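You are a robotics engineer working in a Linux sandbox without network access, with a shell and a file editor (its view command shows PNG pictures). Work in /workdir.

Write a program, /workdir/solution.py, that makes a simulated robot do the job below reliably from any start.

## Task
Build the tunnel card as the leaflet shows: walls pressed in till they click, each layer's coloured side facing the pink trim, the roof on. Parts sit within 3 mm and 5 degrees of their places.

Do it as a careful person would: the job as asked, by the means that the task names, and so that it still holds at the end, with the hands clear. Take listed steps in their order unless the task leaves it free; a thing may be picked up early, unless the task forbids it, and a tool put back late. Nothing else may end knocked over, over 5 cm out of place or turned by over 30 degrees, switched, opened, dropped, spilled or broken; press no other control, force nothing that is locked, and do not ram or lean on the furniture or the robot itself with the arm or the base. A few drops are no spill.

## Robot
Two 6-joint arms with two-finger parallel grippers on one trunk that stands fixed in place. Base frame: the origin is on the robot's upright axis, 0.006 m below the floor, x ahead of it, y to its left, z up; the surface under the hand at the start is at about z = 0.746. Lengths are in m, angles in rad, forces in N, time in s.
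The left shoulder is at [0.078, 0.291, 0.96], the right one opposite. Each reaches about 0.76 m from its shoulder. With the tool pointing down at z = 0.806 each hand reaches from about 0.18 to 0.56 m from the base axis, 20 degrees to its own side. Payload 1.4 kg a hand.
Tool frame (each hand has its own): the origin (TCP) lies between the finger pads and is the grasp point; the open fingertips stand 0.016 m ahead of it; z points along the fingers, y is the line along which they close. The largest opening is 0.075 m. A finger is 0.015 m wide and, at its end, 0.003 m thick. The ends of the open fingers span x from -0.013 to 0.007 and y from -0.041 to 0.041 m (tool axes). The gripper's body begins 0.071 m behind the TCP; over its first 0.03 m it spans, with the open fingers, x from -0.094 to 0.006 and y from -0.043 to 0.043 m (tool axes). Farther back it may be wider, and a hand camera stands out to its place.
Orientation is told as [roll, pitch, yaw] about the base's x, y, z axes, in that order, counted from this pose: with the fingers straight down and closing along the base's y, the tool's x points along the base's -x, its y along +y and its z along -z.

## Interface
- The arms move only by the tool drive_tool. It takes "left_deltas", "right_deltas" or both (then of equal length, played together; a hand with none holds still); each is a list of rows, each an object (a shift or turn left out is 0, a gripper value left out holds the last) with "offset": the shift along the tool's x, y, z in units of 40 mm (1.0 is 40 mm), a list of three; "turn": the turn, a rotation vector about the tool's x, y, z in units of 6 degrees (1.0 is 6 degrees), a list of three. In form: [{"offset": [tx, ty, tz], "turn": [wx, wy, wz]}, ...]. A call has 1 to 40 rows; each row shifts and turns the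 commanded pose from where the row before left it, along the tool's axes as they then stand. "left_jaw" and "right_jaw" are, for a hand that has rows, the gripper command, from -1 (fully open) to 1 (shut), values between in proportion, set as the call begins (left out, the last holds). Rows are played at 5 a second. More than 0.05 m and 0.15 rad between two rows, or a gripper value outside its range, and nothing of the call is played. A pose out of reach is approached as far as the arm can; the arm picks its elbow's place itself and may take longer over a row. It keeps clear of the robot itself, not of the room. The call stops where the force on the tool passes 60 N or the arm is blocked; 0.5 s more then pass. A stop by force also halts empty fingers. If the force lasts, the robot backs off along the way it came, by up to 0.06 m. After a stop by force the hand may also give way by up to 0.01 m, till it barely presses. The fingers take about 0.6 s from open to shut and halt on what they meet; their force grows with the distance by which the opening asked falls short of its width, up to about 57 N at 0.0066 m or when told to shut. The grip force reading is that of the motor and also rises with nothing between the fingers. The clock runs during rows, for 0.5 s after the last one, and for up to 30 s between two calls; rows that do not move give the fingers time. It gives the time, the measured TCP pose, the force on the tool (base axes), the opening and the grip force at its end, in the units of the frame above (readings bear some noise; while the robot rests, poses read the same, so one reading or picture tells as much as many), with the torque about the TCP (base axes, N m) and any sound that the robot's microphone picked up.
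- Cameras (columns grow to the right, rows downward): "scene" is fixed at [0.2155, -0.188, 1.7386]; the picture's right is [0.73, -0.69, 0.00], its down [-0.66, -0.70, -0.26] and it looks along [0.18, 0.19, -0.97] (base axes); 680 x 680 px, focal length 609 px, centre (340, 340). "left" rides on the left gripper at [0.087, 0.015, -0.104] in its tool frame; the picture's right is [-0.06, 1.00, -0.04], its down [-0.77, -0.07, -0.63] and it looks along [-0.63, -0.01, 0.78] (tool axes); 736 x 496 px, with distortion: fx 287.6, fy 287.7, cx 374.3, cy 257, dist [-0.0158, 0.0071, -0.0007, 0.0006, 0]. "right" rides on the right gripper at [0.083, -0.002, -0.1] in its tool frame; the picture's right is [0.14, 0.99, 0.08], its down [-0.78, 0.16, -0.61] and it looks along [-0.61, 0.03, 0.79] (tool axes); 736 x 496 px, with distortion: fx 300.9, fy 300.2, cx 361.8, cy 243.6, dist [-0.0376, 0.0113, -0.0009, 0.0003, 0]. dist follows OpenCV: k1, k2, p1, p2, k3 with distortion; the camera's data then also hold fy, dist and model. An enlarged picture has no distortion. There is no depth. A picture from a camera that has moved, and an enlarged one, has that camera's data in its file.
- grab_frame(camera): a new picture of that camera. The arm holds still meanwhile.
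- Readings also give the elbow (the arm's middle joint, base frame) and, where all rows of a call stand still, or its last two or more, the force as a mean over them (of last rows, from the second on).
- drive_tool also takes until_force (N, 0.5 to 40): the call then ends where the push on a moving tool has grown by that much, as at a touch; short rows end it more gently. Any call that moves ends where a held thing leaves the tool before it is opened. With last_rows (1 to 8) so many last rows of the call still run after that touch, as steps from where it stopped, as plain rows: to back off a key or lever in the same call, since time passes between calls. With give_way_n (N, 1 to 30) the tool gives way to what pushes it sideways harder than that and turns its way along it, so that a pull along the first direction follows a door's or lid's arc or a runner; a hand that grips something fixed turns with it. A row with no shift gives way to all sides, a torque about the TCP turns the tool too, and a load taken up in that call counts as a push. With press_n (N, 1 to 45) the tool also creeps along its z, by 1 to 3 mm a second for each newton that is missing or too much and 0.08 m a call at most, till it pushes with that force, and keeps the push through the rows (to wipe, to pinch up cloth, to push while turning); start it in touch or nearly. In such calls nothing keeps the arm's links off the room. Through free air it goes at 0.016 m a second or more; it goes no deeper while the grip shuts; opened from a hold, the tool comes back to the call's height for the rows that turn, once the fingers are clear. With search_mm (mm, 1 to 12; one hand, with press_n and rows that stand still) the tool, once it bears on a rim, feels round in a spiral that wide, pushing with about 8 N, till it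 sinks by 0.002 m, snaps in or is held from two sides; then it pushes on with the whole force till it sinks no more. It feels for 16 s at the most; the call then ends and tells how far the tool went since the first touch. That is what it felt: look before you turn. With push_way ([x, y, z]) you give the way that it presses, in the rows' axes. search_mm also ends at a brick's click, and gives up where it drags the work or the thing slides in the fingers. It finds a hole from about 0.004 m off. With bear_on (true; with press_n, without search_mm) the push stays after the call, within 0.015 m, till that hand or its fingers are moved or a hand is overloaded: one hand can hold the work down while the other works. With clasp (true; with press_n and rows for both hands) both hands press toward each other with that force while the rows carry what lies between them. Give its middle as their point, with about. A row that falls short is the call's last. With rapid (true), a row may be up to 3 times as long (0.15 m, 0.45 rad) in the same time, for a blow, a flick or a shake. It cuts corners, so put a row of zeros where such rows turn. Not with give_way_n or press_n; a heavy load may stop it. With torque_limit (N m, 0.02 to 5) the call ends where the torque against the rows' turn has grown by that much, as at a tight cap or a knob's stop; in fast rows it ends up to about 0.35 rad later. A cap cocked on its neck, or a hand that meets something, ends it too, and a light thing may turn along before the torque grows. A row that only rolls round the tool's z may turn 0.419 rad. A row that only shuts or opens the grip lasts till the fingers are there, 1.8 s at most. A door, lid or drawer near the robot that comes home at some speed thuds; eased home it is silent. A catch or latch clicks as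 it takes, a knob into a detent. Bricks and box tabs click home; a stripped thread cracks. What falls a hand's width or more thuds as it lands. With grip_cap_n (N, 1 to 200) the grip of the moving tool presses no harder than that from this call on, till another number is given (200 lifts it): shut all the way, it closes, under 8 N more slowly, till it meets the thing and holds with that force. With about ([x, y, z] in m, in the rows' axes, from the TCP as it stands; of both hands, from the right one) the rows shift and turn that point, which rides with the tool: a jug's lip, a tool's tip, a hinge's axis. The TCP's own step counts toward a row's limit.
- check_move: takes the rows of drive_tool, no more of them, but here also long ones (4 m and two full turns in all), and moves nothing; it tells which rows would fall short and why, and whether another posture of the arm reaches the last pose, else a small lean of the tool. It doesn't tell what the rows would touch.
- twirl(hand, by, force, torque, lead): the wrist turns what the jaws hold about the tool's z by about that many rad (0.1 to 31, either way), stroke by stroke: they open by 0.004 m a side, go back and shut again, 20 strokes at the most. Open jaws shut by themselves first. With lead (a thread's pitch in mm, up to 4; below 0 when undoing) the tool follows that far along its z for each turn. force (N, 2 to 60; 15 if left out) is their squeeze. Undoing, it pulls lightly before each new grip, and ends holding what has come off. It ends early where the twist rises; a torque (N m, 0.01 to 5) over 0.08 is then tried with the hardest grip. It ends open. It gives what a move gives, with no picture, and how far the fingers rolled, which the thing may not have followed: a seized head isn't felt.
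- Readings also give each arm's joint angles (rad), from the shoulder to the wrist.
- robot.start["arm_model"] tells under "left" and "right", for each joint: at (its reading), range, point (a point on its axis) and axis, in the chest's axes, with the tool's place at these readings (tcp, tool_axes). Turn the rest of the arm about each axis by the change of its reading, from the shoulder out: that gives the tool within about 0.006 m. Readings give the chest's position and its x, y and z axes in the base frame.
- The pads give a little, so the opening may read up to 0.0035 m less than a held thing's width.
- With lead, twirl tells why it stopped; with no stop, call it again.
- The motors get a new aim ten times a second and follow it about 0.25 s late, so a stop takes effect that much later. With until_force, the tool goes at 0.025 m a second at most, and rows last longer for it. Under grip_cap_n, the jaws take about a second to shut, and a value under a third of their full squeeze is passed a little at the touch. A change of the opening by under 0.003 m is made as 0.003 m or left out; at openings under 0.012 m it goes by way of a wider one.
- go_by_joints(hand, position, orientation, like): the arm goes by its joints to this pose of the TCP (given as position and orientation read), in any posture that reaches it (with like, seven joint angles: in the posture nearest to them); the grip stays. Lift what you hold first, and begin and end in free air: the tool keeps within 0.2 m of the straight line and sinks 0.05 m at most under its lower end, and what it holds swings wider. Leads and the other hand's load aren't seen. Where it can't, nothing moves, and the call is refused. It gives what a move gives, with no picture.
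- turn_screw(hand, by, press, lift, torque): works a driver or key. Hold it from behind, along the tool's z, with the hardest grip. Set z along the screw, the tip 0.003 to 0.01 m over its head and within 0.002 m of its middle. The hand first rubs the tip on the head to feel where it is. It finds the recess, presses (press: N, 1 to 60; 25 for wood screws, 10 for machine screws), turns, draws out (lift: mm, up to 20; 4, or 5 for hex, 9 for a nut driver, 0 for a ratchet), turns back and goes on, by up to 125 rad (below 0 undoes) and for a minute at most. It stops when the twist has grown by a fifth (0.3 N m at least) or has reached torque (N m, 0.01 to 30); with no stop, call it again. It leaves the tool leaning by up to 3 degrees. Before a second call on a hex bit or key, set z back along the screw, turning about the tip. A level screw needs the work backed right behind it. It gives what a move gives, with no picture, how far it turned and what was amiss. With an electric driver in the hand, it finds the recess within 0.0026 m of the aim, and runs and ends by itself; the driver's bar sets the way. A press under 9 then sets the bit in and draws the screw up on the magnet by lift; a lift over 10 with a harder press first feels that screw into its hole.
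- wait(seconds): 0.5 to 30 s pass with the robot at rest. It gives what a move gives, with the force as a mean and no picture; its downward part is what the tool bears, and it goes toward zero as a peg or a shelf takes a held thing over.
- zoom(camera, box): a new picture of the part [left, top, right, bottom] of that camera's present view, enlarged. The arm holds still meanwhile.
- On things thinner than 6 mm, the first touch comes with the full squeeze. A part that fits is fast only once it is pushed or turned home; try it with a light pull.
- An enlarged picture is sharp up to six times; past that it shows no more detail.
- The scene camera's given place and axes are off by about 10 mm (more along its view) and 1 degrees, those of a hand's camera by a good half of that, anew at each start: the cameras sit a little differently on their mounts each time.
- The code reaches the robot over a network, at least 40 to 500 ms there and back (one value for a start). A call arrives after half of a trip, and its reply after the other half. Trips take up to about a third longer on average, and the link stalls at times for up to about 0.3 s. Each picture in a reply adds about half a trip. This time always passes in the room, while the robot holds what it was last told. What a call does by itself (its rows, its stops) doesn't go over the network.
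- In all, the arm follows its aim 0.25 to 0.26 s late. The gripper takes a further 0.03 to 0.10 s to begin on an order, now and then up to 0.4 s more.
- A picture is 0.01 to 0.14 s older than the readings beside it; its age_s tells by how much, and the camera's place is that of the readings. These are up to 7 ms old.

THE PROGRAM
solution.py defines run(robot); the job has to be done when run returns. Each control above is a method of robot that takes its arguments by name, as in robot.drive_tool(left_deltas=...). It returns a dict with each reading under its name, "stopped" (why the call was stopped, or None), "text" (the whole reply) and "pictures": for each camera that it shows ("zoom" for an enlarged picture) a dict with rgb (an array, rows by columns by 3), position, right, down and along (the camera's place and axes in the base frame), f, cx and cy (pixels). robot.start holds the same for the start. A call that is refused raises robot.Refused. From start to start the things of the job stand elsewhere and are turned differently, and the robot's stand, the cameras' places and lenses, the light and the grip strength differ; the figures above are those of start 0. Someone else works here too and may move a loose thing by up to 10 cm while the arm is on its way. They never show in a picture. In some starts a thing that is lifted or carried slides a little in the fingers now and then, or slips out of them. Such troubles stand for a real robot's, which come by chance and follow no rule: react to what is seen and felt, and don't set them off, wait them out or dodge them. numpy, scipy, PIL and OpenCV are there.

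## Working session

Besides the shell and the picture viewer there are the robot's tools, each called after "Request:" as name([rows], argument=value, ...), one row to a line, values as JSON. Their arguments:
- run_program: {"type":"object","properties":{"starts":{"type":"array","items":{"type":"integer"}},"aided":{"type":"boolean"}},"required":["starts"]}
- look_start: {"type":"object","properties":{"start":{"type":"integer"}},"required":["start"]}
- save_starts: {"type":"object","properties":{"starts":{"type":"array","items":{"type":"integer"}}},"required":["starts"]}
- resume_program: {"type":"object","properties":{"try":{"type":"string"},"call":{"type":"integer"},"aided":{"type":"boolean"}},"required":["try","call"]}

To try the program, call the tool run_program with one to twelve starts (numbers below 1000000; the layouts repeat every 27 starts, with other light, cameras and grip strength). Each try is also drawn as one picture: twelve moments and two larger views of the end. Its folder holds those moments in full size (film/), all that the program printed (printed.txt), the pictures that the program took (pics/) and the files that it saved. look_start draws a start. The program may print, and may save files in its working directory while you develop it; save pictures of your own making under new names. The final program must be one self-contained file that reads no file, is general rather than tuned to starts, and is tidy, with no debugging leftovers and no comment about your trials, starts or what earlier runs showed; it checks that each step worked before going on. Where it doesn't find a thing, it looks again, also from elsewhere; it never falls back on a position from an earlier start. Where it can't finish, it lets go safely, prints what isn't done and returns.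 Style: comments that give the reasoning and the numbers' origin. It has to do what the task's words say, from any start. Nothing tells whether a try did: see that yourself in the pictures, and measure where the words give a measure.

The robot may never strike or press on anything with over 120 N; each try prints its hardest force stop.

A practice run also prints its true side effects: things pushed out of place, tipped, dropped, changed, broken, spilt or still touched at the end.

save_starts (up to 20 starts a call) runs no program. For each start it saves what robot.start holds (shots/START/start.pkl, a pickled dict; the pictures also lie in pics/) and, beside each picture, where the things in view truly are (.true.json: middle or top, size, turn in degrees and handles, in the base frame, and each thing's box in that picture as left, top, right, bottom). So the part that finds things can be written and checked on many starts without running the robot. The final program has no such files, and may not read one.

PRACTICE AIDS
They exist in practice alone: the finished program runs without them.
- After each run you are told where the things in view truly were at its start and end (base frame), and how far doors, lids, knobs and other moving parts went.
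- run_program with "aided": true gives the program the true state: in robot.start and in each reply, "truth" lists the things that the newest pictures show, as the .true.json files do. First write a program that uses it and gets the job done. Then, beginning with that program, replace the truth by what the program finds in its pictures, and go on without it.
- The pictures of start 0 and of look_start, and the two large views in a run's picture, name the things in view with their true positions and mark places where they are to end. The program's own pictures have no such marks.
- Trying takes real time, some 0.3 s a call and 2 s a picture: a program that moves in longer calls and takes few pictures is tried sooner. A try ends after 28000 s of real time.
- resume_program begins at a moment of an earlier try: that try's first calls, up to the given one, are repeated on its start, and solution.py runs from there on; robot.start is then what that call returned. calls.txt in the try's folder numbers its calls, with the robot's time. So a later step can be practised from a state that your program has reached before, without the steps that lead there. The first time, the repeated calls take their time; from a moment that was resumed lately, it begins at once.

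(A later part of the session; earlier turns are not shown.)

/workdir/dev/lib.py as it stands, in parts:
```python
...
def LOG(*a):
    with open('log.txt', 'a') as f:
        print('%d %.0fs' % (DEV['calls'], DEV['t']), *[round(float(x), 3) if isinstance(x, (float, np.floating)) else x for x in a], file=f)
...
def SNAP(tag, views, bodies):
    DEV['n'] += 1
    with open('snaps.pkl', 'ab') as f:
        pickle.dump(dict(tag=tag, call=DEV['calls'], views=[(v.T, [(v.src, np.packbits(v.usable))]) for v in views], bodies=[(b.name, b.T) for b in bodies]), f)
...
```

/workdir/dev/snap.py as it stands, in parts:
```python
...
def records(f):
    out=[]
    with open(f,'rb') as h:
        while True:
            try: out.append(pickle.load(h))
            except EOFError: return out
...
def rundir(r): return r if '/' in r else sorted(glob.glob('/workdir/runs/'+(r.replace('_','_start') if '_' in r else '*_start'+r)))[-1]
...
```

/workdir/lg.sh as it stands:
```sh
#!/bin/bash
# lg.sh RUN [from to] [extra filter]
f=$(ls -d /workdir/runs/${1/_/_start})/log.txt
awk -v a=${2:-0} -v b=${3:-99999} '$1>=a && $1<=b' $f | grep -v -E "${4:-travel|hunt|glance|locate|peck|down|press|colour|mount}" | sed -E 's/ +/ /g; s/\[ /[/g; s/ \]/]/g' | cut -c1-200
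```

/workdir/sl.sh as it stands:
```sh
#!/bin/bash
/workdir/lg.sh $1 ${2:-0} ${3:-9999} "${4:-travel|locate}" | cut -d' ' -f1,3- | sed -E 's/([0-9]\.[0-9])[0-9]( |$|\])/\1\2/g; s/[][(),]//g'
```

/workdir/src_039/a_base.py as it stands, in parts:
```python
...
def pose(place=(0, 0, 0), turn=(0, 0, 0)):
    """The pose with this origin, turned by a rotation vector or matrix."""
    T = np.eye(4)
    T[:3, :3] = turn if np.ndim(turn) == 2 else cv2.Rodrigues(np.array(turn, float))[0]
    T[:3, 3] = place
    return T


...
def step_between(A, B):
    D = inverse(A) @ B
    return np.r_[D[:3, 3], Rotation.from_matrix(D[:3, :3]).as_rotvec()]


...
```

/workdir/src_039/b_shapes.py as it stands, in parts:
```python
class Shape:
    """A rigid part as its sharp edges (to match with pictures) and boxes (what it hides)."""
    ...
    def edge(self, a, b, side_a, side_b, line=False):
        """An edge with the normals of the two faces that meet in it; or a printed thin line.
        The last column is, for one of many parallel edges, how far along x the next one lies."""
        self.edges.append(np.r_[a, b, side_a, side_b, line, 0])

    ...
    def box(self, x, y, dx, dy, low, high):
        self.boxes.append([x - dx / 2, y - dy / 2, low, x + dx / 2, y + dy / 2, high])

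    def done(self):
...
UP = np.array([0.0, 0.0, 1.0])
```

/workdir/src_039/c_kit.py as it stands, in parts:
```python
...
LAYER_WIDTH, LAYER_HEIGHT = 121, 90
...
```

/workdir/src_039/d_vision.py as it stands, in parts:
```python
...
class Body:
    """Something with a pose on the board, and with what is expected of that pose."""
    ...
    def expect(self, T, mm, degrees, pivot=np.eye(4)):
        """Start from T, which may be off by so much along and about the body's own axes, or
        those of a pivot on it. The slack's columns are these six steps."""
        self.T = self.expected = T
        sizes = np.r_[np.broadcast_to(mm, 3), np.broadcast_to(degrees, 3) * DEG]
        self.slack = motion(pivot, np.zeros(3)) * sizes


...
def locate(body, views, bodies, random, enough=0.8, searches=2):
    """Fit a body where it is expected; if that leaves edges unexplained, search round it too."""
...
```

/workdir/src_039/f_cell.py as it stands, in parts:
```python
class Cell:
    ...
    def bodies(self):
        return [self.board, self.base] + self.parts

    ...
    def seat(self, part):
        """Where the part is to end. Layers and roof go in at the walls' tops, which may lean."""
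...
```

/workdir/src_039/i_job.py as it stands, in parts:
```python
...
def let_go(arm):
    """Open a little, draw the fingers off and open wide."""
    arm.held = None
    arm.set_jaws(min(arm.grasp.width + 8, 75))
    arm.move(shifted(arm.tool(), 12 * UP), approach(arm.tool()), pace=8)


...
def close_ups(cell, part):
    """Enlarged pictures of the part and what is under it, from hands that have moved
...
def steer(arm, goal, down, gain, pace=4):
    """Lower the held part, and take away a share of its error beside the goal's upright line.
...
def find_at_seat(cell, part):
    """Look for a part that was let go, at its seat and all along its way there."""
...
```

```bash
cd /workdir && cat src/i_job.py
```

```text
# ---------------------------------------------------------------------------------------------
# Handling the parts
# ---------------------------------------------------------------------------------------------

def hold(arm, part, grasp):
    """Note that the fingers have shut on the part, which squares it between them."""
    slip = step_between(part.T @ grasp.T, arm.tool()) * [1, 0, 1, 0, 1, 0]
    arm.held, arm.grasp, arm.grip = part, grasp, inverse(stepped(grasp.T, slip))
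    part.T, part.arm = arm.tool() @ arm.grip, arm


def gripping(arm):
    """The pads give, so the opening reads up to a millimetre or two less than the part is wide."""
    width = arm.grasp.width * arm.cell.scale
    return max(width - 3.5, 0.9) < arm.opening() < width + 2


def check_hold(arm):
    if not gripping(arm):
        raise Trouble(f"the {arm.held.name} is not in the fingers")


def take(cell, part, arm, grasp, T, P):
    """Take the part, which lies at P, with the tool at T, and lift it clear of its stand."""
    part.T, offset = P, inverse(P) @ T
    cell.travel(arm, approach(T), gape(grasp))
    if not still_there(cell, part, [cell.glance(arm)]):
        raise Trouble(f"the {part.name} has been moved")
    T = part.T @ offset
    arm.move(shifted(T, 0.6 * (approach(T) - T)[:3, 3]), T, pace=8)
    arm.settle(T)
    askew = not np.allclose(offset, grasp.T, atol=0.01)
    arm.set_jaws(0, grip_cap_n=10 if askew else 200)
    LOG('closed', arm.opening(), SIX(inverse(T) @ arm.tool()))  # DEV
    hold(arm, part, grasp)
    arm.move(shifted(T, 24 * UP), pace=6)
    if askew:
        arm.set_jaws(0, grip_cap_n=200)
    check_hold(arm)


def let_go(arm):
    """Open a little, draw the fingers off and open wide."""
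    arm.held = None
    arm.set_jaws(min(arm.grasp.width + 8, 75))
    arm.move(shifted(arm.tool(), 12 * UP), approach(arm.tool()), pace=8)


def watch(cell, arm, views):
    """Measure in pictures from both hands where the held part and the tunnel are."""
    part, pictures = arm.held, list(views.values())
    check_hold(arm)
    measure_tunnel(cell, pictures)
    # A held part stays flat against the pads, but it can slide and swivel between them.
    hold(arm, part, arm.grasp)
    for mm, degrees, searches in ((4, 2, 2), (7, 4, 5), (14, 10, 10)):
        part.expect(arm.tool() @ arm.grip, (mm, 0.5, mm), (0.5, degrees, 0.5), inverse(arm.grip))
        if locate(part, pictures, cell.bodies(), cell.random, 0.72, searches) > 0.66:
            break
    found = refine(cell, pictures, part)
    for each, view in views.items():
        cell.pin(each, view.T)
    if part.kind == "layer" and found < 0.88:
        found, part.T = best([(found - 0.08, part.T), find_foot(cell, arm, pictures)])
    LOG('watch', part.name, found, SIX(inverse(mouth(cell, part)) @ part.T), 'slid', SIX(inverse(arm.tool() @ arm.grip) @ part.T), 'base', SIX(cell.base.T)[[0, 1, 5]])  # DEV
    SNAP('watch ' + part.name, pictures, cell.bodies())  # DEV
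    return found > 0.58


def find_foot(cell, arm, views):
    """A layer that has buckled stays bent by some degrees, each side by itself. Then its pose is
    taken from the corners of its foot, beginning with the one that both cameras see."""
    flat = arm.tool() @ arm.grip
    others = [body for body in cell.bodies() if body is not arm.held]
    near = 1 if carry(inverse(flat), arm.camera()[:3, 3])[1] > 0 else -1
    shift, tips, shares = np.zeros(3), {}, []
    for side, mm in ((near, (4, 1, 1.5)), (-near, (4, 0.3, 1))):
        corner = Body(flat, corner_shape(side), "corner")
        corner.expect(flat @ pose(shift + (0, side * LAYER_WIDTH / 2, 0)), mm, (0.5, 4, 3))
        shares.append(locate(corner, views, others + [corner], cell.random, 0.82, 8))
        shift = step_between(corner.expected, corner.T)[:3] * [0, 1, 1]
        tips[side] = carry(inverse(flat), corner.T[:3, 3])
    turn = np.cross((0, 1, 0), unit(tips[1] - tips[-1]))
    return min(shares), flat @ pose((tips[1] + tips[-1]) / 2, turn)


def close_ups(cell, part):
    """Enlarged pictures of the part and what is under it, from hands that have moved
    little since they last saw the board."""
    zone = carry(part.T, np.r_[part.shape.hull, part.shape.hull - 22 * UP])
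    views = {arm: cell.photograph(arm.name, arm.camera(), zone) for arm in cell.arms}
    for arm, view in views.items():
        view.expect(view.T, 0.7, 0.25)
        fit([view], cell.bodies(), [cell.board, cell.base, *cell.built()[:2]], [view])
        cell.pin(arm, view.T)
    return views


def remeasure_grip(cell, arm, glances=None):
    if not (glances and watch(cell, arm, glances) or watch(cell, arm, close_ups(cell, arm.held))):
        raise Trouble(f"the {arm.held.name} is not to be seen in the fingers")
    arm.grip = inverse(arm.tool()) @ arm.held.T


def hand_over(cell, giver, place, grasp):
    part, taker = giver.held, cell.other(giver)
    cell.travel(giver, place @ inverse(giver.grip))
    view = look_from(cell, taker, carry(place, 50 * UP), 300, 35, -55 * taker.side)
    remeasure_grip(cell, giver, {taker: view, giver: cell.glance(giver)})
    T = part.T @ grasp.T
    cell.travel(taker, approach(T), gape(grasp))
    cell.glance(taker)
    taker.move(T, pace=8)
    taker.settle(T)
    taker.set_jaws(0, grip_cap_n=200)
    hold(taker, part, grasp)
    check_hold(taker)
    let_go(giver)
    check_hold(taker)
    park(cell, giver)
    return taker


def mouth(cell, part):
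    """The pose at which the part's foot is just about to enter its slot, grooves or pockets."""
    return shifted(cell.seat(part), part.rim * UP)


def steer(arm, goal, down, gain, pace=4):
    """Lower the held part, and take away a share of its error beside the goal's upright line.
    Gives its new step from the goal."""
    off = step_between(goal, arm.tool() @ arm.grip)
    off = np.r_[off[:2] * (1 - gain), off[2] - down, off[3:] * (1 - gain)]
    arm.move(stepped(goal, off) @ inverse(arm.grip), pace=pace, nudge=True)
    check_hold(arm)
    return step_between(goal, arm.held.T)


def foot_errors(part, off):
    """How far a small step takes each point of the part's foot."""
    return off[:3] + np.cross(off[3:], part.shape.hull[part.shape.hull[:, 2] == 0])


def entered(cell, part):
    """Whether all of the part's foot lies below the rim, and in the right opening."""
    errors = foot_errors(part, step_between(mouth(cell, part), part.T))
    return errors[:, 2].max() < -2 and np.abs(errors[:, :2]).max() < 3


def peck(arm, goal):
    """Lower the part in small steps, steering it over its opening. The joints stick and slip by
    about as much as the parts have play, so it may land on the rim. Then it lags behind or,
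    if it is a layer, bows and skids aside, and the push is taken off it again."""
    part, waited = arm.held, 0
    off = step_between(goal, part.T)
    aim = off[2]
    while off[2] > (-6 if part.kind == "layer" else -3.5):
        miss = (np.abs(foot_errors(part, off)).max(0)[:2] / part.play).max()
        wait = miss > 1 + max(off[2] - 2, 0) and off[2] > 0.8 and waited < 5
        down = 0 if wait else max(1.6, off[2] - 4)
        off = steer(arm, goal, down, 0.7 if off[2] > 0.3 else 0.2)
        aim, waited = off[2] if off[2] > 1.2 else aim - down, waited + wait
        LOG('  peck', round(aim, 1), off / [1, 1, 1, DEG, DEG, DEG], arm.cell.state[arm.name + '_force'])  # DEV
        if (aim < -3 and off[2] - aim > 3.5) or (off[2] < 0 and abs(off[0]) > 2.3) \
                or arm.cell.state[arm.name + "_force"][2] > 9:
            return arm.move(shifted(goal, (off[2] + 1) * UP) @ inverse(arm.grip), pace=4)


def thread(cell, arm):
    """Bring the held part over its place and start it in. After a miss it is lifted off again:
    rubbing it about on the rim would only drag the loose base along."""
    part, observer = arm.held, cell.other(arm)

    def over(height):
        return shifted(mouth(cell, part), height * UP) @ inverse(arm.grip)

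    for _ in range(3):
        height = next((h for h in (28, 22) if arm.joints_for(over(h))[1] > 3), 16)
        cell.travel(arm, over(height))
        check_hold(arm)
        target = mouth(cell, part)[:3, 3] * [1, 1, 0.8] + 15 * UP
        view = look_from(cell, observer, target, 280, 35, 55 * arm.side)
        remeasure_grip(cell, arm, {observer: view, arm: cell.glance(arm)})
        if np.linalg.norm(step_between(mouth(cell, part), part.T)[:2]) < 15:
            break
        park(cell, observer)
    for attempt in range(12):
        arm.move(over(7), pace=5)
        remeasure_grip(cell, arm)
        # If the pictures mislead by a few tenths, aiming a little beside the mark makes up for it.
        scatter = cell.random.normal(size=6) * min(attempt, 6) * [0.08, 0.08, 0, 0, 0, 0.001]
        peck(arm, stepped(mouth(cell, part), scatter))
        if entered(cell, part) and watch(cell, arm, close_ups(cell, part)) and entered(cell, part):
            LOG('IN', part.name, attempt)  # DEV
            return
        arm.move(shifted(arm.tool(), 8 * UP), pace=5, nudge=True)
    raise Trouble(f"the {part.name} did not go in")


def press(cell, arm, part, T):
    """With the tool stopped at T, push ever harder: a wall till it clicks (push fits take 38 N at
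    most), a layer lightly. If the fingers slide or the part gives way, that is the end of it."""
    force, clicks, strayed = 0, cell.clicks, 0
    while cell.clicks == clicks and force < (45 if part.kind == "wall" else 6) and strayed < 12:
        force += 3
        strayed = arm.bear_down(T, part.T[:3, 3] if arm.held else carry(T, 16 * UP),
                                (force - 1.5, force))
        LOG('  press', force, strayed, cell.state[arm.name + '_force'])  # DEV
    arm.bear_down(T, T[:3, 3], np.linspace(force, 0, 8)[1:])
    part.clicked |= cell.clicks > clicks
    LOG('PRESSED', part.name, force, strayed, cell.clicks - clicks)  # DEV


def push_on_top(cell, arm, part):
    """Press a part that the fingers can't hold well enough with their shut tips."""
    T = part.T @ arm.grasp.T
    while cell.clearance(arm, T, 0) < 0:
        T = shifted(T, UP)
    cell.travel(arm, shifted(T, 12 * UP), 0)
    arm.settle(shifted(T, 3 * UP))
    press(cell, arm, part, shifted(T, (cell.seat(part) - part.T)[2, 3] * UP))
    arm.move(shifted(T, 12 * UP), approach(T), pace=8)


def loosen(cell, arm, part, guide):
    """A layer that has caught and cocked jams like a drawer, and pushing only buckles it. So it is
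    taken again, raised a little and set straight; then let go, or first guided past that spot."""
    T = part.T @ arm.grasp.T
    cell.travel(arm, approach(T), gape(arm.grasp))
    arm.move(T, pace=6)
    arm.settle(T)
    arm.set_jaws(0)
    hold(arm, part, arm.grasp)
    if gripping(arm):
        height = min(step_between(cell.seat(part), part.T)[2], part.rim - 12)
        goal = stepped(shifted(cell.seat(part), height * UP),
                       cell.random.normal(size=6) * [0.3, 0.5, 0, 0.003, 0, 0.003])
        arm.move(shifted(goal, 6 * UP) @ inverse(arm.grip), pace=3, nudge=True)
        steer(arm, goal, 0, 0.7)
        if guide:
            peck(arm, goal)
    LOG('LOOSEN', part.name, SIX(inverse(cell.seat(part)) @ part.T))  # DEV
    let_go(arm)


def find_at_seat(cell, part):
    """Look for a part that was let go, at its seat and all along its way there."""
    glances = [cell.glance(arm) for arm in cell.arms]
    part.T = cell.seat(part)
    measure_tunnel(cell, glances)
    views = []
    for part.T in (cell.seat(part), mouth(cell, part)):
        views += close_ups(cell, part).values()
        results = []
        for height in range(0, part.rim + 4, 8):
            # The less of it is in, the more it can lean. At its seat, fewer of its edges stand out.
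            part.expect(shifted(cell.seat(part), height * UP), (0.7, 0.7, 2.5), 0.7 + height / part.rim)
            found = locate(part, views, cell.bodies(), cell.random)
            results.append((found + 0.05 * (height == 0), part.T))
        part.expect(best(results)[1], 1, 1)
        found = refine(cell, views, part)
        LOG('  scan', np.array([r[0] for r in results]))  # DEV
        if found > 0.78:
            break
    LOG('PLACED', part.name, found, SIX(inverse(cell.base.T @ part.place) @ part.T), 'base', SIX(cell.base.T)[[0, 1, 5]])  # DEV
    SNAP('placed ' + part.name, views, cell.bodies())  # DEV
    return found > 0.55


def send_home(cell, part):
    """See that a part that is started in has gone all the way, and help it if it has not."""
    for attempt in range(15):
        if not find_at_seat(cell, part) or not entered(cell, part):
            raise Trouble(f"the {part.name} is not in its place")
        # A click may go unheard, but it also shows: before it, a wall stands 1.4 mm higher.
        unsure = part.kind == "wall" and not part.clicked
        if step_between(cell.seat(part), part.T)[2] < (0.6 if unsure else 1.6):
            part.placed = True
            return
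        arm = part.arm
        if part.kind == "roof":
            break
        if part.kind == "layer" and \
                cell.clearance(arm, part.T @ arm.grasp.T, 23, ignore=[part]) > 1:
            loosen(cell, arm, part, guide=attempt % 3 > 0)
        else:
            push_on_top(cell, arm, part)
    raise Trouble(f"the {part.name} does not go home")


def install(cell, part):
    """Take the part from wherever it is now and build it in."""
    held = any(arm.held for arm in cell.arms)
    if not held and (part.kind == "roof" or not entered(cell, part)):
        way, handover = plan(cell, part)
        park(cell, cell.other(way[0]))
        take(cell, part, *way)
        if handover:
            hand_over(cell, part.arm, *handover)
    arm = part.arm
    if arm.held:
        thread(cell, arm)
        # A layer rubs and catches as long as the stiff hand holds it; let go, it slides down.
        if part.kind != "layer":
            press(cell, arm, part, shifted(cell.seat(part), UP) @ inverse(arm.grip))
        let_go(arm)
    send_home(cell, part)


def recover(cell, part):
    """After a mishap: get the hands clear and see where the part is now."""
    part.setbacks += 1
    for arm in cell.arms:
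        if arm.held and (arm is not part.arm or not gripping(arm) or entered(cell, part)):
            let_go(arm)
    if any(arm.held for arm in cell.arms):
        part.arm.move(shifted(part.arm.tool(), 12 * UP), pace=6)
        return park(cell, cell.other(part.arm))
    cell.robot.grab_frame(camera="scene")  # DEV
    for arm in cell.arms:
        park(cell, arm)
    if np.linalg.norm(step_between(cell.seat(part), part.T)[:2]) < 20:
        for arm in cell.arms:
            look_from(cell, arm, carry(cell.base.T, 80 * UP), 300, 35, -55 * arm.side)
        if find_at_seat(cell, part):
            return
        for arm in cell.arms:
            park(cell, arm)
    seek(cell, part)


def set_down(cell, arm):
    """Put the held part on the nearest free spot of the board."""
    part = arm.held
    spots = [shifted(levelled(part.T), (x, y, 4) - part.T[:3, 3] * [1, 1, 0])
             for x, y in product(range(-120, 121, 20), range(-280, 281, 20))]
    for spot in sorted(spots, key=lambda spot: np.linalg.norm((spot - part.T)[:3, 3])):
        T = spot @ inverse(arm.grip)
        if effort(cell, arm, [T], 75, grip=(part, arm.grip)) < 10:
            cell.travel(arm, T)
            arm.move(shifted(T, -4 * UP), pace=2)
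            break
    let_go(arm)


def persist(cell, task, *arguments, remedy=None):
    """Do a task, five times at the most, with a remedy after each mishap. Tells whether it worked."""
    for attempt in range(5):
        try:
            if attempt and remedy:
                remedy(cell, *arguments)
            task(cell, *arguments)
            return True
        except (Trouble, cell.robot.Refused) as trouble:
            LOG('TROUBLE', trouble)  # DEV
            print(f"Setback: {trouble}.")
    return False


def build(cell):
    done = persist(cell, survey) and all(
        persist(cell, install, part, remedy=recover) for part in cell.parts if not part.placed)
    for arm in sorted(cell.arms, key=lambda arm: arm.held is not None):
        if arm.held:
            persist(cell, set_down, arm)
        persist(cell, park, arm)
    if done:
        print("The tunnel card is built.")
    else:
        print("Not built in:", ", ".join(part.name for part in cell.parts if not part.placed))


def run(robot):
    robot = Spy(robot)  # DEV
    cell = Cell(robot)
    DEV['cell'] = cell  # DEV
    try: return build(cell)  # DEV
    except Exception: LOG(traceback.format_exc()); return print(traceback.format_exc()[-200:])  # DEV
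    build(cell)
```

```bash
cd /workdir && cat dev/snap.py | head -60; cat dev/ed.py; ls dev; ./sl.sh 039_23 0 400 | grep -n -i -E "PLACED|IN |LOOSEN|TROUBLE" | head -40
```

```text
# snap.py RUN [index|tag ...] [-k picture] : overlays of snapshots
import sys; sys.path.insert(0,'/workdir/dev')
from common import *
import subprocess
subprocess.run(['python3','/workdir/build.py','lib'])
import lib; g=vars(lib)
def records(f):
    out=[]
    with open(f,'rb') as h:
        while True:
            try: out.append(pickle.load(h))
            except EOFError: return out
_sh={}
def shape(n):
    if n not in _sh:
        _sh[n]=lib.board_shape() if n=='board' else lib.base_shape() if n=='base' else lib.wall_shape() if 'wall' in n else lib.roof_shape() if 'roof' in n else lib.layer_shape(None if 'orange' in n else 'oval' if 'cream' in n else 'frame')
    return _sh[n]
_map={}
def picfile(run,src_):
    if run not in _map:
        calls=[c[0] for c in records(run+'/calls.pkl') if c[1] in ('grab_frame','zoom')]
        files=sorted(glob.glob(run+'/pics/*.png'),key=lambda f:int(f.split('/')[-1].split('_')[0]))
        _map[run]=dict(zip(calls[::-1],files[::-1]))
    return _map[run][int(src_.split('_')[0])]
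def restore(run,s):
    views=[]
    for T,pics in s['views']:
        src_,us=pics[-1]
        p=lib.View(T,load(picfile(run,src_))); p.src=src_; p.usable=np.unpackbits(us)[:p.usable.size].reshape(p.usable.shape); views.append(p)
    return views,[lib.Body(T,shape(n),n) for n,T in s['bodies']]
def rundir(r): return r if '/' in r else sorted(glob.glob('/workdir/runs/'+(r.replace('_','_start') if '_' in r else '*_start'+r)))[-1]
if __name__=='__main__':
    import argparse
    ap=argparse.ArgumentParser(); ap.add_argument('run'); ap.add_argument('idx',nargs='*',type=int); ap.add_argument('-k',type=int,default=-1); ap.add_argument('-s',type=float,default=1); ap.add_argument('-c',type=int,default=2); ap.add_argument('-v',type=int,nargs='*'); ap.add_argument('-raw',action='store_true')
    a=ap.parse_args(); run=rundir(a.run); S=records(run+'/snaps.pkl')
    if not a.idx: print([(i,s['tag'],s['call']) for i,s in enumerate(S)]); sys.exit()
    ims=[]
    for i in a.idx:
        views,bodies=restore(run,S[i])
        for j,v in enumerate(views):
            if a.v and j not in a.v: continue
            im=overlay(g,v,[] if a.raw else bodies,a.k,a.s*736/v.size[0]); cv2.putText(im,f"{i} {S[i]['tag']} {v.src}",(5,15),0,0.5,(0,255,255),1); ims.append(im)
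    tile(ims,min(a.c,len(ims)))
def sub(p,old,new,cnt=1):
    p='/workdir/src/'+p; s=open(p).read(); assert old in s,(p,old); open(p,'w').write(s.replace(old,new,cnt))
def cut(p,a,b,new):
    p='/workdir/src/'+p; s=open(p).read(); i=s.index(a); j=s.index(b,i+1) if b else len(s); open(p,'w').write(s[:i]+new+s[j:])
aik.py
common.py
crop.py
dims.py
downs.py
e.py
e1.py
e2.py
ed.py
exp_head.py
fake.py
help.py
kin.py
lag.py
lib.py
log.py
m.png
pics.py
pk.py
plot.py
replay.py
resume.py
snap.py
st.py
stiff.py
stiff2.py
sum.py
t1.py
t2.py
tr.py
truth.py
x1.py
x2.py
x3.py
xh.py
60:65 IN left wall 1
70:76 PLACED left wall 0.842 0.0 -0.0 0.0 0.0 -0.0 -0.0 base -0.3 -0.1 0.1
86:101 IN right wall 0
99:115 PLACED right wall 0.904 0.0 0. 0.1 -0.0 -0.0 -0.2 base -0.4 -1.4 0.1
121:144 IN orange layer 0
125:150 PLACED orange layer 0.965 0.3 -0.2 0.2 -0.0 -0.0 0.0 base -0.3 -1.4 0.1
144:180 IN purple layer 0
148:186 PLACED purple layer 0.941 0.5 -0.1 0.2 -0.0 -0.5 -0.1 base -0.5 -1.6 0.0
166:211 IN teal layer 0
170:217 PLACED teal layer 0.892 0.4 1.5 83.5 -0.3 -0.5 0.9 base -0.4 -2.0 -0.0
171:224 LOOSEN teal layer 1.1 1.0 89.5 0.2 -0.2 -0.0
175:230 PLACED teal layer 0.921 -0.0 1.0 89.6 0.1 -0.1 0.6 base -0.3 -2.0 -0.0
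187:248 LOOSEN teal layer -1.2 1.1 76.1 -0.1 0.1 -0.0
192:256 PLACED teal layer 0.601 3.3 0.8 0.4 -0.5 -0.0 -1.1 base 0.1 -1.9 -0.3
193:256 TROUBLE the teal layer is not in its place
200:269 PLACED teal layer 0.634 1.6 1.6 3.1 -0.3 -0.7 -0.9 base 0.3 -1.9 -0.3
205:275 PLACED teal layer 0.679 -1.2 0.5 7.6 0.2 1.9 0.0 base 0.3 -1.9 -0.3
213:289 PLACED teal layer 0.601 4.1 1.9 0.3 -0.7 0.0 -1.3 base 0.2 -1.9 -0.3
214:289 TROUBLE the teal layer is not in its place
221:302 PLACED teal layer 0.565 1.9 1.5 4.0 -0.1 -0.9 -1.0 base 0.1 -1.9 -0.3
222:302 TROUBLE the teal layer can't be taken where it is
229:315 PLACED teal layer 0.6 2.0 1.6 3.9 -0.4 -0.9 -1.2 base 0.1 -1.9 -0.3
230:315 TROUBLE the teal layer can't be taken where it is
237:328 PLACED teal layer 0.555 1.8 1.2 4.2 0.4 -1.0 -0.7 base 0.1 -1.9 -0.3
242:334 PLACED teal layer 0.542 1.8 1.1 4.3 0.2 -1.0 -0.7 base 0.1 -1.9 -0.3
243:334 TROUBLE the teal layer is not in its place
```

```bash
cd /workdir && cat build.py lg.sh sl.sh dev/resume.py dev/st.py dev/sum.py; ls src; cat dev/head.py 2>/dev/null | head -120
```

```text
import sys,re,glob
# build.py final | dev [extra files]
mode=sys.argv[1]; files=sorted(glob.glob('/workdir/src/*.py')); s=''
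for f in files:
    s+=open(f).read()
    if f.endswith('a_base.py') and mode!='final': s+=open('/workdir/dev/log.py').read()
if mode=='final': s=''.join(l for l in s.splitlines(True) if not l.rstrip().endswith('# DEV'))
for f in sys.argv[2:]: s+='\n'+open(f).read()
open('/workdir/solution.py' if mode!='lib' else '/workdir/dev/lib.py','w').write(s); compile(s,'solution.py','exec')
#!/bin/bash
# lg.sh RUN [from to] [extra filter]
f=$(ls -d /workdir/runs/${1/_/_start})/log.txt
awk -v a=${2:-0} -v b=${3:-99999} '$1>=a && $1<=b' $f | grep -v -E "${4:-travel|hunt|glance|locate|peck|down|press|colour|mount}" | sed -E 's/ +/ /g; s/\[ /[/g; s/ \]/]/g' | cut -c1-200
#!/bin/bash
/workdir/lg.sh $1 ${2:-0} ${3:-9999} "${4:-travel|locate}" | cut -d' ' -f1,3- | sed -E 's/([0-9]\.[0-9])[0-9]( |$|\])/\1\2/g; s/[][(),]//g'
# resume.py RUN CALL exp.py : solution.py = dev build + state before call CALL+1 + exp.py's trial(cell)
from snap import *
import base64,zlib,truth
run=rundir(sys.argv[1]); call=int(sys.argv[2]); s=dict(records(run+'/states.pkl'))[call]
pics={c:load(run+'/pics/000_%s.png'%c) for c in ('left','right','scene')}
for d in pics.values(): d['rgb']=d['rgb']*0
blob=base64.b64encode(zlib.compress(pickle.dumps((s,pics,truth.start(0)['arm_model'])))).decode()
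open('/tmp/res.py','w').write(open(sys.argv[3]).read()+'''
def run(robot):
    import base64, zlib
    s, pics, model = pickle.loads(zlib.decompress(base64.b64decode("%s")))
    robot = Spy(robot); robot.start = dict(robot.start, pictures=pics, arm_model=model); DEV['calls'] = %d
    cell = DEV['cell'] = Cell(robot); RESTORE(cell, s)
    try: trial(cell)
    except Exception: LOG(traceback.format_exc()); print(traceback.format_exc()[-300:])
'''%(blob,call))
subprocess.run(['python3','/workdir/build.py','dev','/tmp/res.py'])
# st.py RUN a b arm [thing]: readings per call
from snap import *
from lib import *
run=rundir(sys.argv[1]); a,b=int(sys.argv[2]),int(sys.argv[3]); h=sys.argv[4]; ST=dict(records(run+'/states.pkl'))
for n,name,k,o in records(run+'/calls.pkl'):
    if a<=n<=b and name=='drive_tool' and h+'_deltas' in k:
        t=o.get('truth',[]); t=t['things'] if isinstance(t,dict) else t
        cmd=ST[n]['arms'][h=='right']['command'][:3,3] if n in ST else 0; p=np.array(o[h+'_position'])*1000
        print(n,len(k[h+'_deltas']),p.round(0),'lag',(cmd-p).round(0),'F',np.round(o[h+'_force']),'op%.1f'%(o[h+'_opening']*1000),*[(np.round(np.array(x['centre'])*1000),x['tilt']) for x in t if any(w in x['name'] for w in sys.argv[5:])])
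# sum.py 018 : one block per start
import sys,glob,re
for d in sorted(glob.glob('/workdir/runs/%s*'%(sys.argv[1].replace('_','_start'))),key=lambda d:int(d.split('start')[1])):
    out=[]
    try: L=open(d+'/log.txt').read().split('\n')
    except FileNotFoundError: continue
    for l in L:
        w=l.replace('[',' ').replace(']',' ').split()
        if len(w)<4: continue
        n=w[3][:3]
        if w[2]=='IN': out.append(n+':'+w[-1])
        elif w[2]=='CAUGHT': out.append('caught%.0f'%float(w[-1]))
        elif w[2]=='TROUBLE': out.append('!%s<%s>'%(w[0],' '.join(w[4:11])))
        elif w[2]=='wide': out.append('wide%s(%s)'%(w[0],w[4]))
        elif w[2]=='watch':
            i=w.index('slid'); v=[float(x) for x in w[i+1:i+7]]; f=float(w[i-7])
            if sum(x*x for x in v[:3])>7 or max(map(abs,v[3:]))>1.5 or f<.66: out.append('w%s(%.2f %s)'%(w[0],f,' '.join('%.0f'%x for x in v)))
        elif w[2]=='PLACED':
            i=w.index('base'); f=float(w[i-7]); v=[float(x) for x in w[i-6:i]]
            if f<.66 or max(map(abs,v))>1.2: out.append('p%s(%.2f %s)'%(w[0],f,' '.join('%.1f'%x for x in v)))
        elif w[2]=='PRESSED': out.append('P%s/%.0f/%s'%(w[-3],float(w[-2]),w[-1]))
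        elif w[2]=='LOOSEN': out.append('loosen')
        elif w[2]=='Traceback': out.append('EXC'+w[0])
        elif 'thud' in l: out.append('thud'+w[0])
    print(d.split('start')[1],*out)
a_base.py
b_shapes.py
c_kit.py
d_vision.py
e_arm.py
f_cell.py
g_find.py
h_plan.py
i_job.py
```

```bash
cd /workdir && cat dev/log.py; cd dev; export OMP_NUM_THREADS=1; python3 snap.py 039_23 | tr ')' '\n' | grep placed | tr '\n' ' '
```

```text
import pickle, time, traceback
np.set_printoptions(precision=2, suppress=True, linewidth=250)
DEV = dict(calls=0, t=0.0, n=0)
def LOG(*a):
    with open('log.txt', 'a') as f:
        print('%d %.0fs' % (DEV['calls'], DEV['t']), *[round(float(x), 3) if isinstance(x, (float, np.floating)) else x for x in a], file=f)
def SIX(T): return step_between(np.eye(4), T) / [1, 1, 1, DEG, DEG, DEG]
def SNAP(tag, views, bodies):
    DEV['n'] += 1
    with open('snaps.pkl', 'ab') as f:
        pickle.dump(dict(tag=tag, call=DEV['calls'], views=[(v.T, [(v.src, np.packbits(v.usable))]) for v in views], bodies=[(b.name, b.T) for b in bodies]), f)
class Spy:
    def __init__(s, robot): s.r = robot; s.start = robot.start; s.Refused = robot.Refused
    def __getattr__(s, name):
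        def call(**k):
            if 'cell' in DEV:
                with open('states.pkl', 'ab') as f: pickle.dump((DEV['calls'], STATE(DEV['cell'])), f)
            DEV['calls'] += 1
            o = getattr(s.r, name)(**k)
            DEV['t'] = o.get('time', DEV['t'])
            for c, d in o.get('pictures', {}).items(): d['src'] = '%03d_%s' % (DEV['calls'], c)
            if name not in ('zoom', 'grab_frame'):
                extra = [l for l in o['text'].split('\n') if not l.startswith(('time', 'left_', 'right_', 'chest', 'left joints', 'right joints'))]
                if extra or o['stopped']: LOG('  TEXT', extra, o['stopped'])
            with open('calls.pkl', 'ab') as f: pickle.dump((DEV['calls'], name, k, {a: b for a, b in o.items() if a != 'pictures'}), f)
            return o
        return call
def GR(G): return '(%.0f %.0f %.0f|t%.0f to%.0f%s)' % (*G[:3, 3], np.degrees(np.arccos(np.clip(-G[2, 2], -1, 1))), np.degrees(np.arctan2(-G[1, 0], -G[0, 0])), ' flip' if G[2, 0] > 0.01 else '')
def STATE(cell):
    return dict(stand=cell.stand, scale=cell.scale, base=cell.base.T, sight=[(a.name, q, T) for a, q, T in cell.sightings],
                arms=[dict({k: getattr(a, k) for k in ('mount', 'command', 'errors', 'rest', 'grip')}, grasp=a.grasp and tuple(a.grasp), held=a.held and a.held.name) for a in cell.arms],
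                parts=[(p.kind, p.name, p.T, p.place, p.placed, p.clicked, p.arm and p.arm.name) for p in cell.parts])
def RESTORE(cell, s):
    cell.stand, cell.scale, cell.base.T = s['stand'], s['scale'], s['base']; cell.parts = []
    cell.sightings = [(cell.arms[a == 'right'], q, T) for a, q, T in s['sight']]
    for kind, name, T, place, placed, *more in s['parts']:
        p = Part(kind, name, (0, 0, 0), place[:3, 3]); p.T, p.placed = T, placed; cell.parts.append(p)
        if more: p.clicked, p.arm = more[0], more[1] and cell.arms[more[1] == 'right']
        if kind == 'layer': p.shape, p.colour = [(layer_shape(l[1]), l[2]) for l in LAYERS if l[0] in name][0]
    for a, d in zip(cell.arms, s['arms']):
        vars(a).update(d); a.held = next((p for p in cell.parts if p.name == d['held']), None)
        if a.held: a.held.arm = a
        a.grasp = Grasp(*d['grasp']) if d.get('grasp') else Grasp(inverse(a.grip), d['width'], 0) if d.get('width') else None
, (11, 'placed left wall', 76 , (16, 'placed right wall', 115 , (21, 'placed orange layer', 150 , (26, 'placed purple layer', 186 , (31, 'placed teal layer', 217 , (32, 'placed teal layer', 230 , (33, 'placed teal layer', 256 , (34, 'placed teal layer', 269 , (35, 'placed teal layer', 275 , (36, 'placed teal layer', 289 , (37, 'placed teal layer', 302 , (38, 'placed teal layer', 315 , (39, 'placed teal layer', 328 , (40, 'placed teal layer', 334 
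```

```bash
cd /workdir/dev; export OMP_NUM_THREADS=1; python3 snap.py 039_23 34 -raw -c 2
```

```text
(no output)
```

View /workdir/m.png

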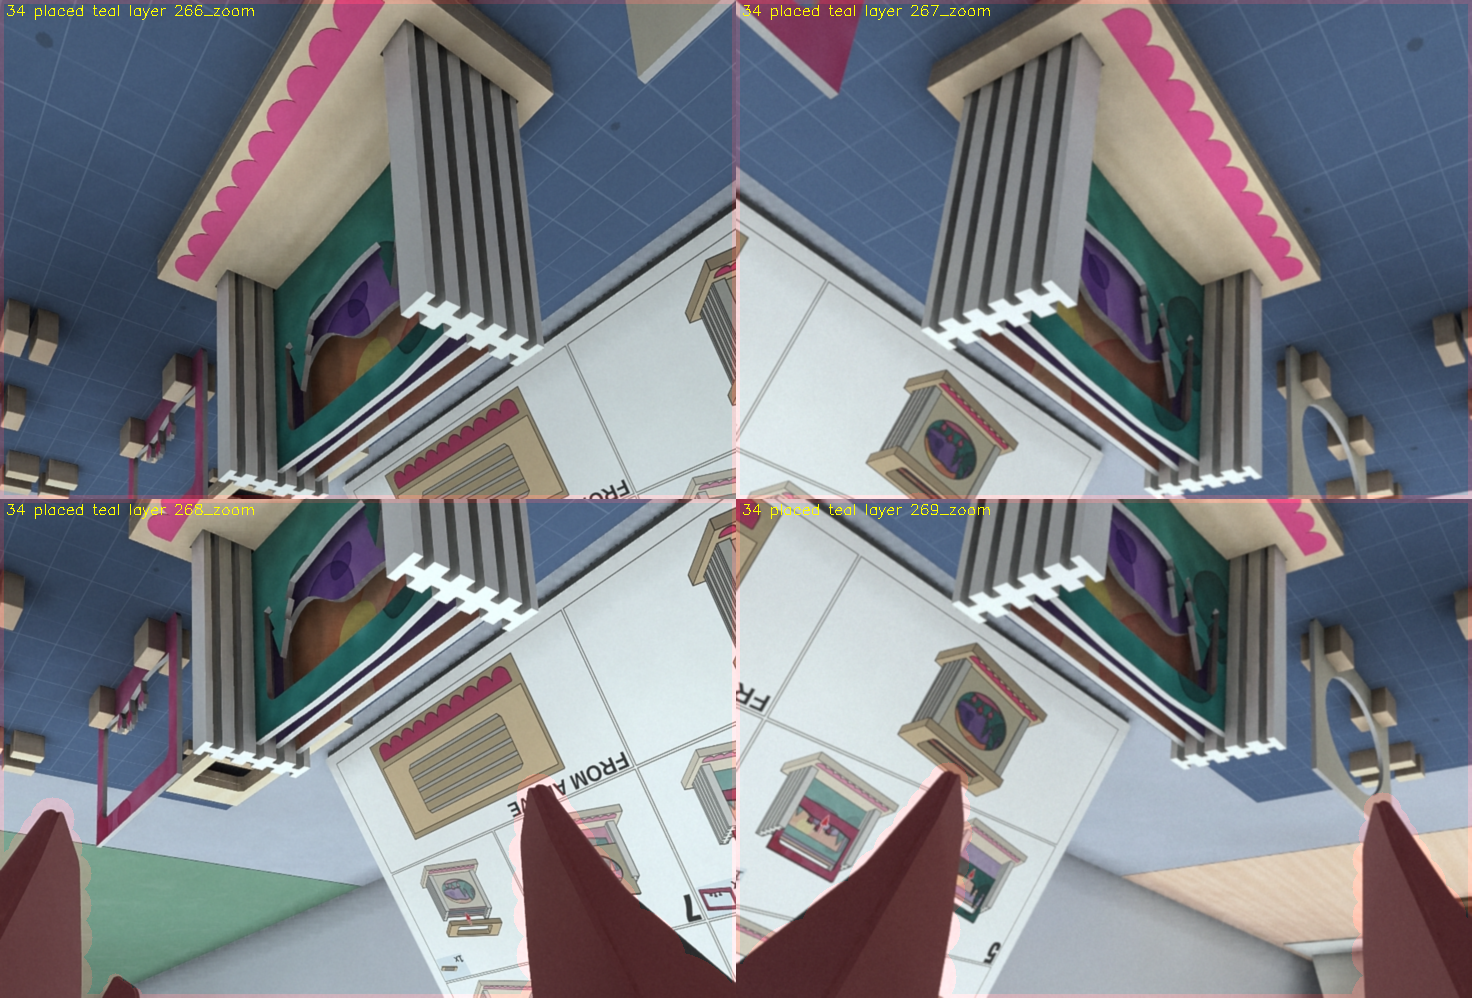

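```bash
cd /workdir/dev; export OMP_NUM_THREADS=1; cat > t3.py <<'E'
from snap import *
run=rundir(sys.argv[1]); last=None
for n,name,k,o in records(run+'/calls.pkl'):
    t=o.get('truth',[]); t=t['things'] if isinstance(t,dict) else t
    x=[x for x in t if sys.argv[2] in x['name']]
    if x and int(sys.argv[3])<=n<=int(sys.argv[4]):
        x=x[0]; s={a:b for a,b in x.items() if a not in('box','name','boxes')}
        if s!=last: print(n,name,s)
        last=s
E
python3 t3.py 039_42 teal 0 999 | cut -c1-260 | head -50; ./../sl.sh 039_42 | grep -i -E "teal" | head -20
```

```text
1 grab_frame {'centre': [0.352, 0.112, 0.777], 'size': [0.112, 0.003, 0.084], 'yaw': -85.0, 'tilt': 0, 'foot_top_z': [0.727, 0.827]}
168 drive_tool {'centre': [0.353, 0.112, 0.777], 'size': [0.112, 0.003, 0.084], 'yaw': -85.0, 'tilt': 3, 'foot_top_z': [0.727, 0.827]}
169 drive_tool {'centre': [0.353, 0.112, 0.793], 'size': [0.112, 0.003, 0.084], 'yaw': -85.0, 'tilt': 1, 'foot_top_z': [0.743, 0.843]}
170 drive_tool {'centre': [0.458, -0.054, 0.903], 'size': [0.112, 0.003, 0.084], 'yaw': -85.0, 'tilt': 0, 'foot_top_z': [0.853, 0.953]}
174 drive_tool {'centre': [0.455, -0.056, 0.88], 'size': [0.112, 0.003, 0.084], 'yaw': -85.0, 'tilt': 1, 'foot_top_z': [0.83, 0.93]}
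177 drive_tool {'centre': [0.456, -0.056, 0.88], 'size': [0.112, 0.003, 0.084], 'yaw': -84.0, 'tilt': 0, 'foot_top_z': [0.83, 0.93]}
178 drive_tool {'centre': [0.456, -0.055, 0.88], 'size': [0.112, 0.003, 0.084], 'yaw': -84.0, 'tilt': 0, 'foot_top_z': [0.83, 0.93]}
179 drive_tool {'centre': [0.456, -0.055, 0.879], 'size': [0.112, 0.003, 0.084], 'yaw': -84.0, 'tilt': 0, 'foot_top_z': [0.829, 0.929]}
180 drive_tool {'centre': [0.456, -0.057, 0.877], 'size': [0.112, 0.003, 0.084], 'yaw': -84.0, 'tilt': 1, 'foot_top_z': [0.827, 0.927]}
181 drive_tool {'centre': [0.457, -0.056, 0.878], 'size': [0.112, 0.003, 0.084], 'yaw': -84.0, 'tilt': 0, 'foot_top_z': [0.828, 0.928]}
182 drive_tool {'centre': [0.457, -0.056, 0.876], 'size': [0.112, 0.003, 0.084], 'yaw': -84.0, 'tilt': 0, 'foot_top_z': [0.826, 0.926]}
183 drive_tool {'centre': [0.457, -0.056, 0.875], 'size': [0.112, 0.003, 0.084], 'yaw': -84.0, 'tilt': 0, 'foot_top_z': [0.825, 0.925]}
184 drive_tool {'centre': [0.457, -0.056, 0.873], 'size': [0.112, 0.003, 0.084], 'yaw': -84.0, 'tilt': 0, 'foot_top_z': [0.823, 0.923]}
185 drive_tool {'centre': [0.457, -0.056, 0.872], 'size': [0.112, 0.003, 0.084], 'yaw': -84.0, 'tilt': 0, 'foot_top_z': [0.822, 0.922]}
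188 drive_tool {'centre': [0.458, -0.056, 0.788], 'size': [0.112, 0.003, 0.084], 'yaw': -85.0, 'tilt': 1, 'foot_top_z': [0.738, 0.838]}
201 drive_tool {'centre': [0.458, -0.056, 0.788], 'size': [0.112, 0.003, 0.084], 'yaw': -85.0, 'tilt': 0, 'foot_top_z': [0.738, 0.838]}
279 drive_tool {'centre': [0.458, -0.056, 0.788], 'size': [0.112, 0.003, 0.084], 'yaw': -85.0, 'tilt': 1, 'foot_top_z': [0.738, 0.838]}
280 drive_tool {'centre': [0.459, -0.056, 0.788], 'size': [0.112, 0.003, 0.084], 'yaw': -85.0, 'tilt': 0, 'foot_top_z': [0.738, 0.838]}
26 colour teal 45.8 96.6 101.0 -84.9 190.0
160 plan teal layer 3.927 right 0 0 81|t30 to90 skew 0. 0. 0.
173 watch teal layer 0.763 1.5 1.5 26.9 -0.1 -0.1 -0.2 slid 0.1 1.3 1.6 0.2 -0.1 0.2 base 0.3 -0.4 0.1
176 watch teal layer 0.952 -2.1 0.5 2.0 -0.3 0.5 -0.1 slid 0.1 0.4 -0.7 -0.0 -0.1 0.2 base 0.3 -0.4 0.1
187 watch teal layer 0.923 0.0 0.0 -6.8 0.1 -0.3 -0.0 slid 0.4 0.3 0.2 0.0 -0.3 0.2 base 0.3 -0.3 0.1
187 IN teal layer 0
195 PLACED teal layer 0.688 1.4 -0.4 0.3 0.0 0.2 -0.4 base 0.3 -0.3 0.1
```

```bash
cd /workdir; cat > dev/t4.py <<'E'
import glob,re,collections,sys
R=collections.defaultdict(list)
for d in sorted(glob.glob('/workdir/runs/0[23]*')):
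    try: L=open(d+'/log.txt').read().split('\n')
    except FileNotFoundError: continue
    last={}; lo=collections.Counter()
    for l in L:
        w=l.replace('[',' ').replace(']',' ').split()
        if len(w)>4 and w[2]=='LOOSEN': lo[w[3]]+=1
        if len(w)>4 and w[2]=='PLACED' and w[4]=='layer' and 'base' in w:
            i=w.index('base'); f=float(w[i-7]); v=[float(x) for x in w[i-6:i]]
            if v[2]<6 and w[3] not in last: last[w[3]]=(d[-11:].replace('start',''),f,v[0],lo[w[3]])
    for k,v in last.items(): R[k].append(v)
for k,v in R.items():
    print(k,len(v),' '.join('%.1f'%x for x in sorted(a[2] for a in v)))
    print('   ',[a for a in v if abs(a[2])>1 or a[1]<.72])
E
python3 dev/t4.py; cd dev;  python3 snap.py 039_42 | tr ')' '\n' | grep placed | tr '\n' ' '
```

```text
pink 12 -1.3 -1.3 -0.5 -0.4 -0.2 -0.2 -0.2 -0.2 0.1 0.1 0.1 0.4
    [('031_22', 0.838, -1.3, 0), ('039_39', 0.875, -1.28, 0)]
orange 15 -0.5 -0.4 -0.4 -0.3 -0.2 -0.2 -0.2 -0.0 -0.0 0.1 0.2 0.3 0.3 0.5 0.6
    []
purple 14 -0.6 -0.3 0.1 0.1 0.2 0.2 0.3 0.3 0.3 0.4 0.4 0.5 0.8 1.1
    [('028_17', 0.315, 0.24, 1), ('031_22', 0.803, 1.12, 1)]
teal 13 -0.8 0.5 0.6 0.7 0.8 1.2 1.3 1.4 1.4 1.7 2.1 2.7 3.4
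    [('031_22', 0.64, 1.73, 0), ('/036_0', 0.695, 1.22, 2), ('039_23', 0.601, 3.35, 2), ('039_26', 0.698, 2.71, 0), ('039_37', 0.812, 1.44, 0), ('039_39', 0.815, 1.3, 1), ('039_41', 0.663, 2.07, 1), ('039_42', 0.688, 1.45, 0)]
cream 9 -0.1 -0.1 -0.1 -0.0 0.2 0.3 0.3 0.5 0.5
    []
, (10, 'placed left wall', 57 , (15, 'placed right wall', 88 , (20, 'placed orange layer', 119 , (26, 'placed purple layer', 160 , (31, 'placed teal layer', 195 , (36, 'placed pink layer', 226 , (41, 'placed cream layer', 255 , (46, 'placed roof', 286 
```

```bash
cd /workdir/dev; export OMP_NUM_THREADS=1; python3 snap.py 039_26 | tr ')' '\n' | grep teal | tr '\n' ' '; python3 snap.py 039_26 $(python3 snap.py 039_26 | tr ')' '\n' | grep teal | tail -2 | sed -E 's/[^0-9]*([0-9]+),.*/\1/' | tr '\n' ' ') -raw -c 2 -v 0 1
```

```text
, (27, 'there teal layer', 176 , (28, 'watch teal layer', 184 , (29, 'watch teal layer', 187 , (30, 'watch teal layer', 197 , (31, 'placed teal layer', 205 , (32, 'placed teal layer', 218 , (33, 'placed teal layer', 224 , (34, 'placed teal layer', 237 
```

View /workdir/m.png

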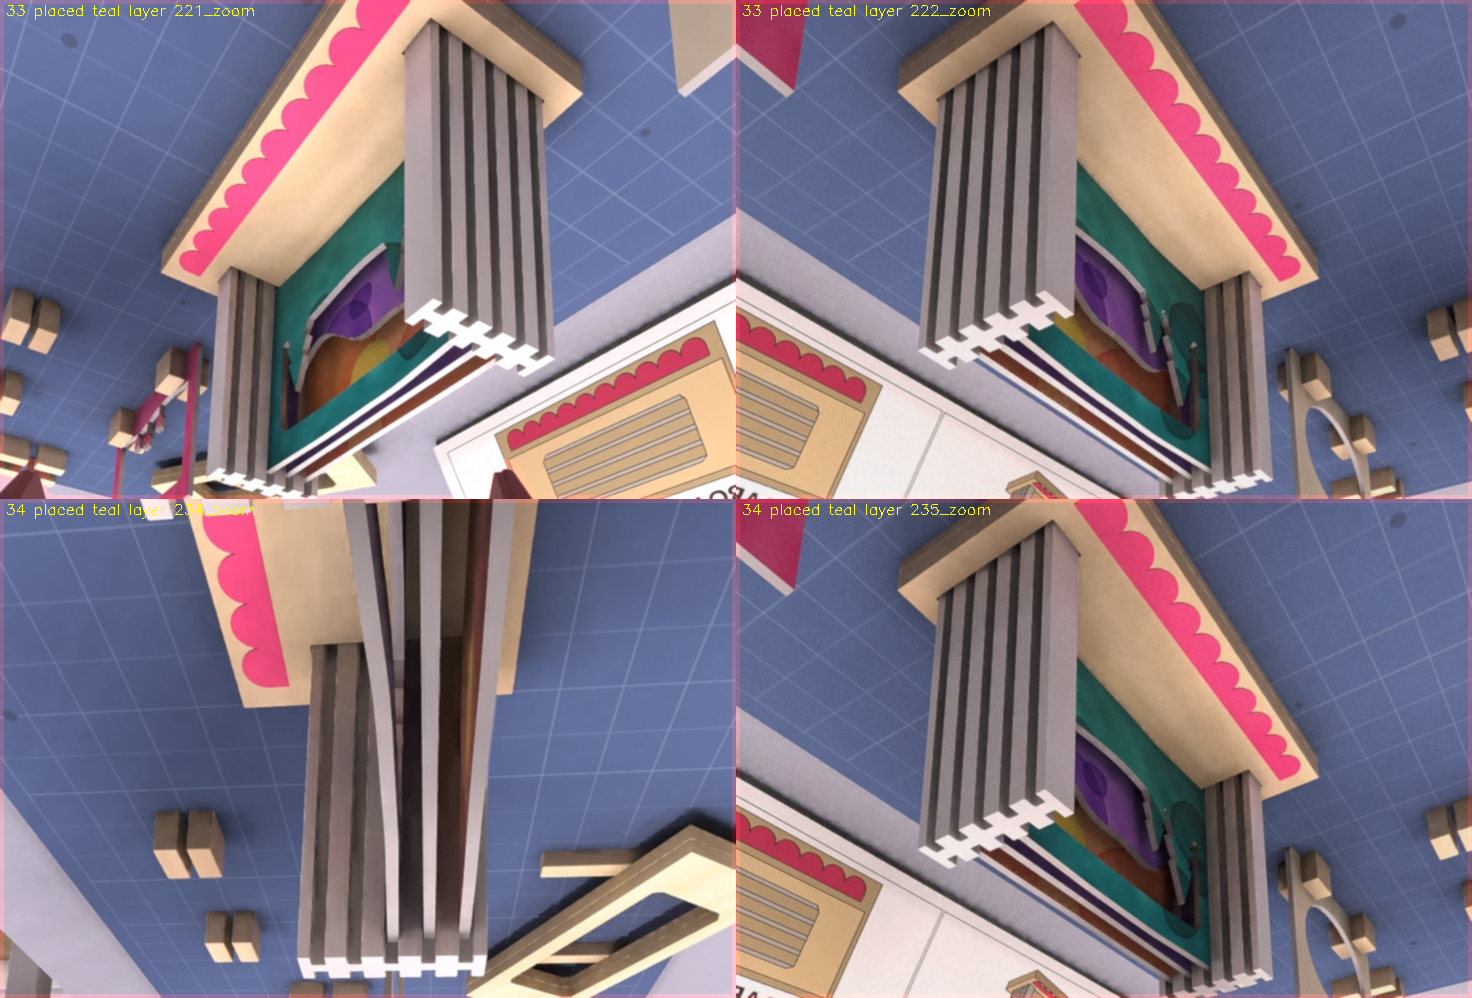

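```bash
cd /workdir/dev; export OMP_NUM_THREADS=1; cat xh.py; cat > x1.py <<'E'
def band_shape():
    s = Shape()
    for x in (-1.47, 1.47):
        s.edge((x, -9, 0), (x, 9, 0), UP, (np.sign(x), 0, 0))
    s.box(0, 0, 2.94, 18, -12, 0)
    return s.done()
def profile(cell, part):
    part.T = cell.seat(part)
    views = list(close_ups(cell, part).values())
    others = [b for b in cell.bodies() if b is not part]; out=[]
    for y in range(-45, 46, 15):
        b = Body(part.T, band_shape(), 'band')
        b.expect(cell.seat(part) @ pose((0, y, LAYER_HEIGHT)), (2, 0.01, 1), (0.5, 0.1, 4))
        f = locate(b, views, others + [b], cell.random, 0.9, 3)
        out.append((f, *step_between(b.expected, b.T)[[0, 2]]))
    LOG('PROFILE', np.array(out).T); print(np.array(out).T.round(1))
    SNAP('prof', views, cell.bodies())
def trial(cell):
    arm = [a for a in cell.arms if a.held][0]; part = arm.held
    goal = cell.seat(part); off = step_between(goal, part.T)
    for i in range(20):
        if off[2] < DEPTH: break
        off = steer(arm, goal, 6, 0.5, pace=3)
        LOG('down', off[:3], cell.state[arm.name + '_force'])
    print(off[:3])
    let_go(arm)
    find_at_seat(cell, part)
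    profile(cell, part)
DEPTH=15
E
python3 resume.py 039_26 197 x1.py
```

```text
def tz(cell, part):
    t = cell.state.get('truth', []); t = t['things'] if isinstance(t, dict) else t
    return [([round(v * 1000) for v in x['centre']], x['tilt']) for x in t if part.name[:4] in x['name'] and 'layer' in x['name']]
```

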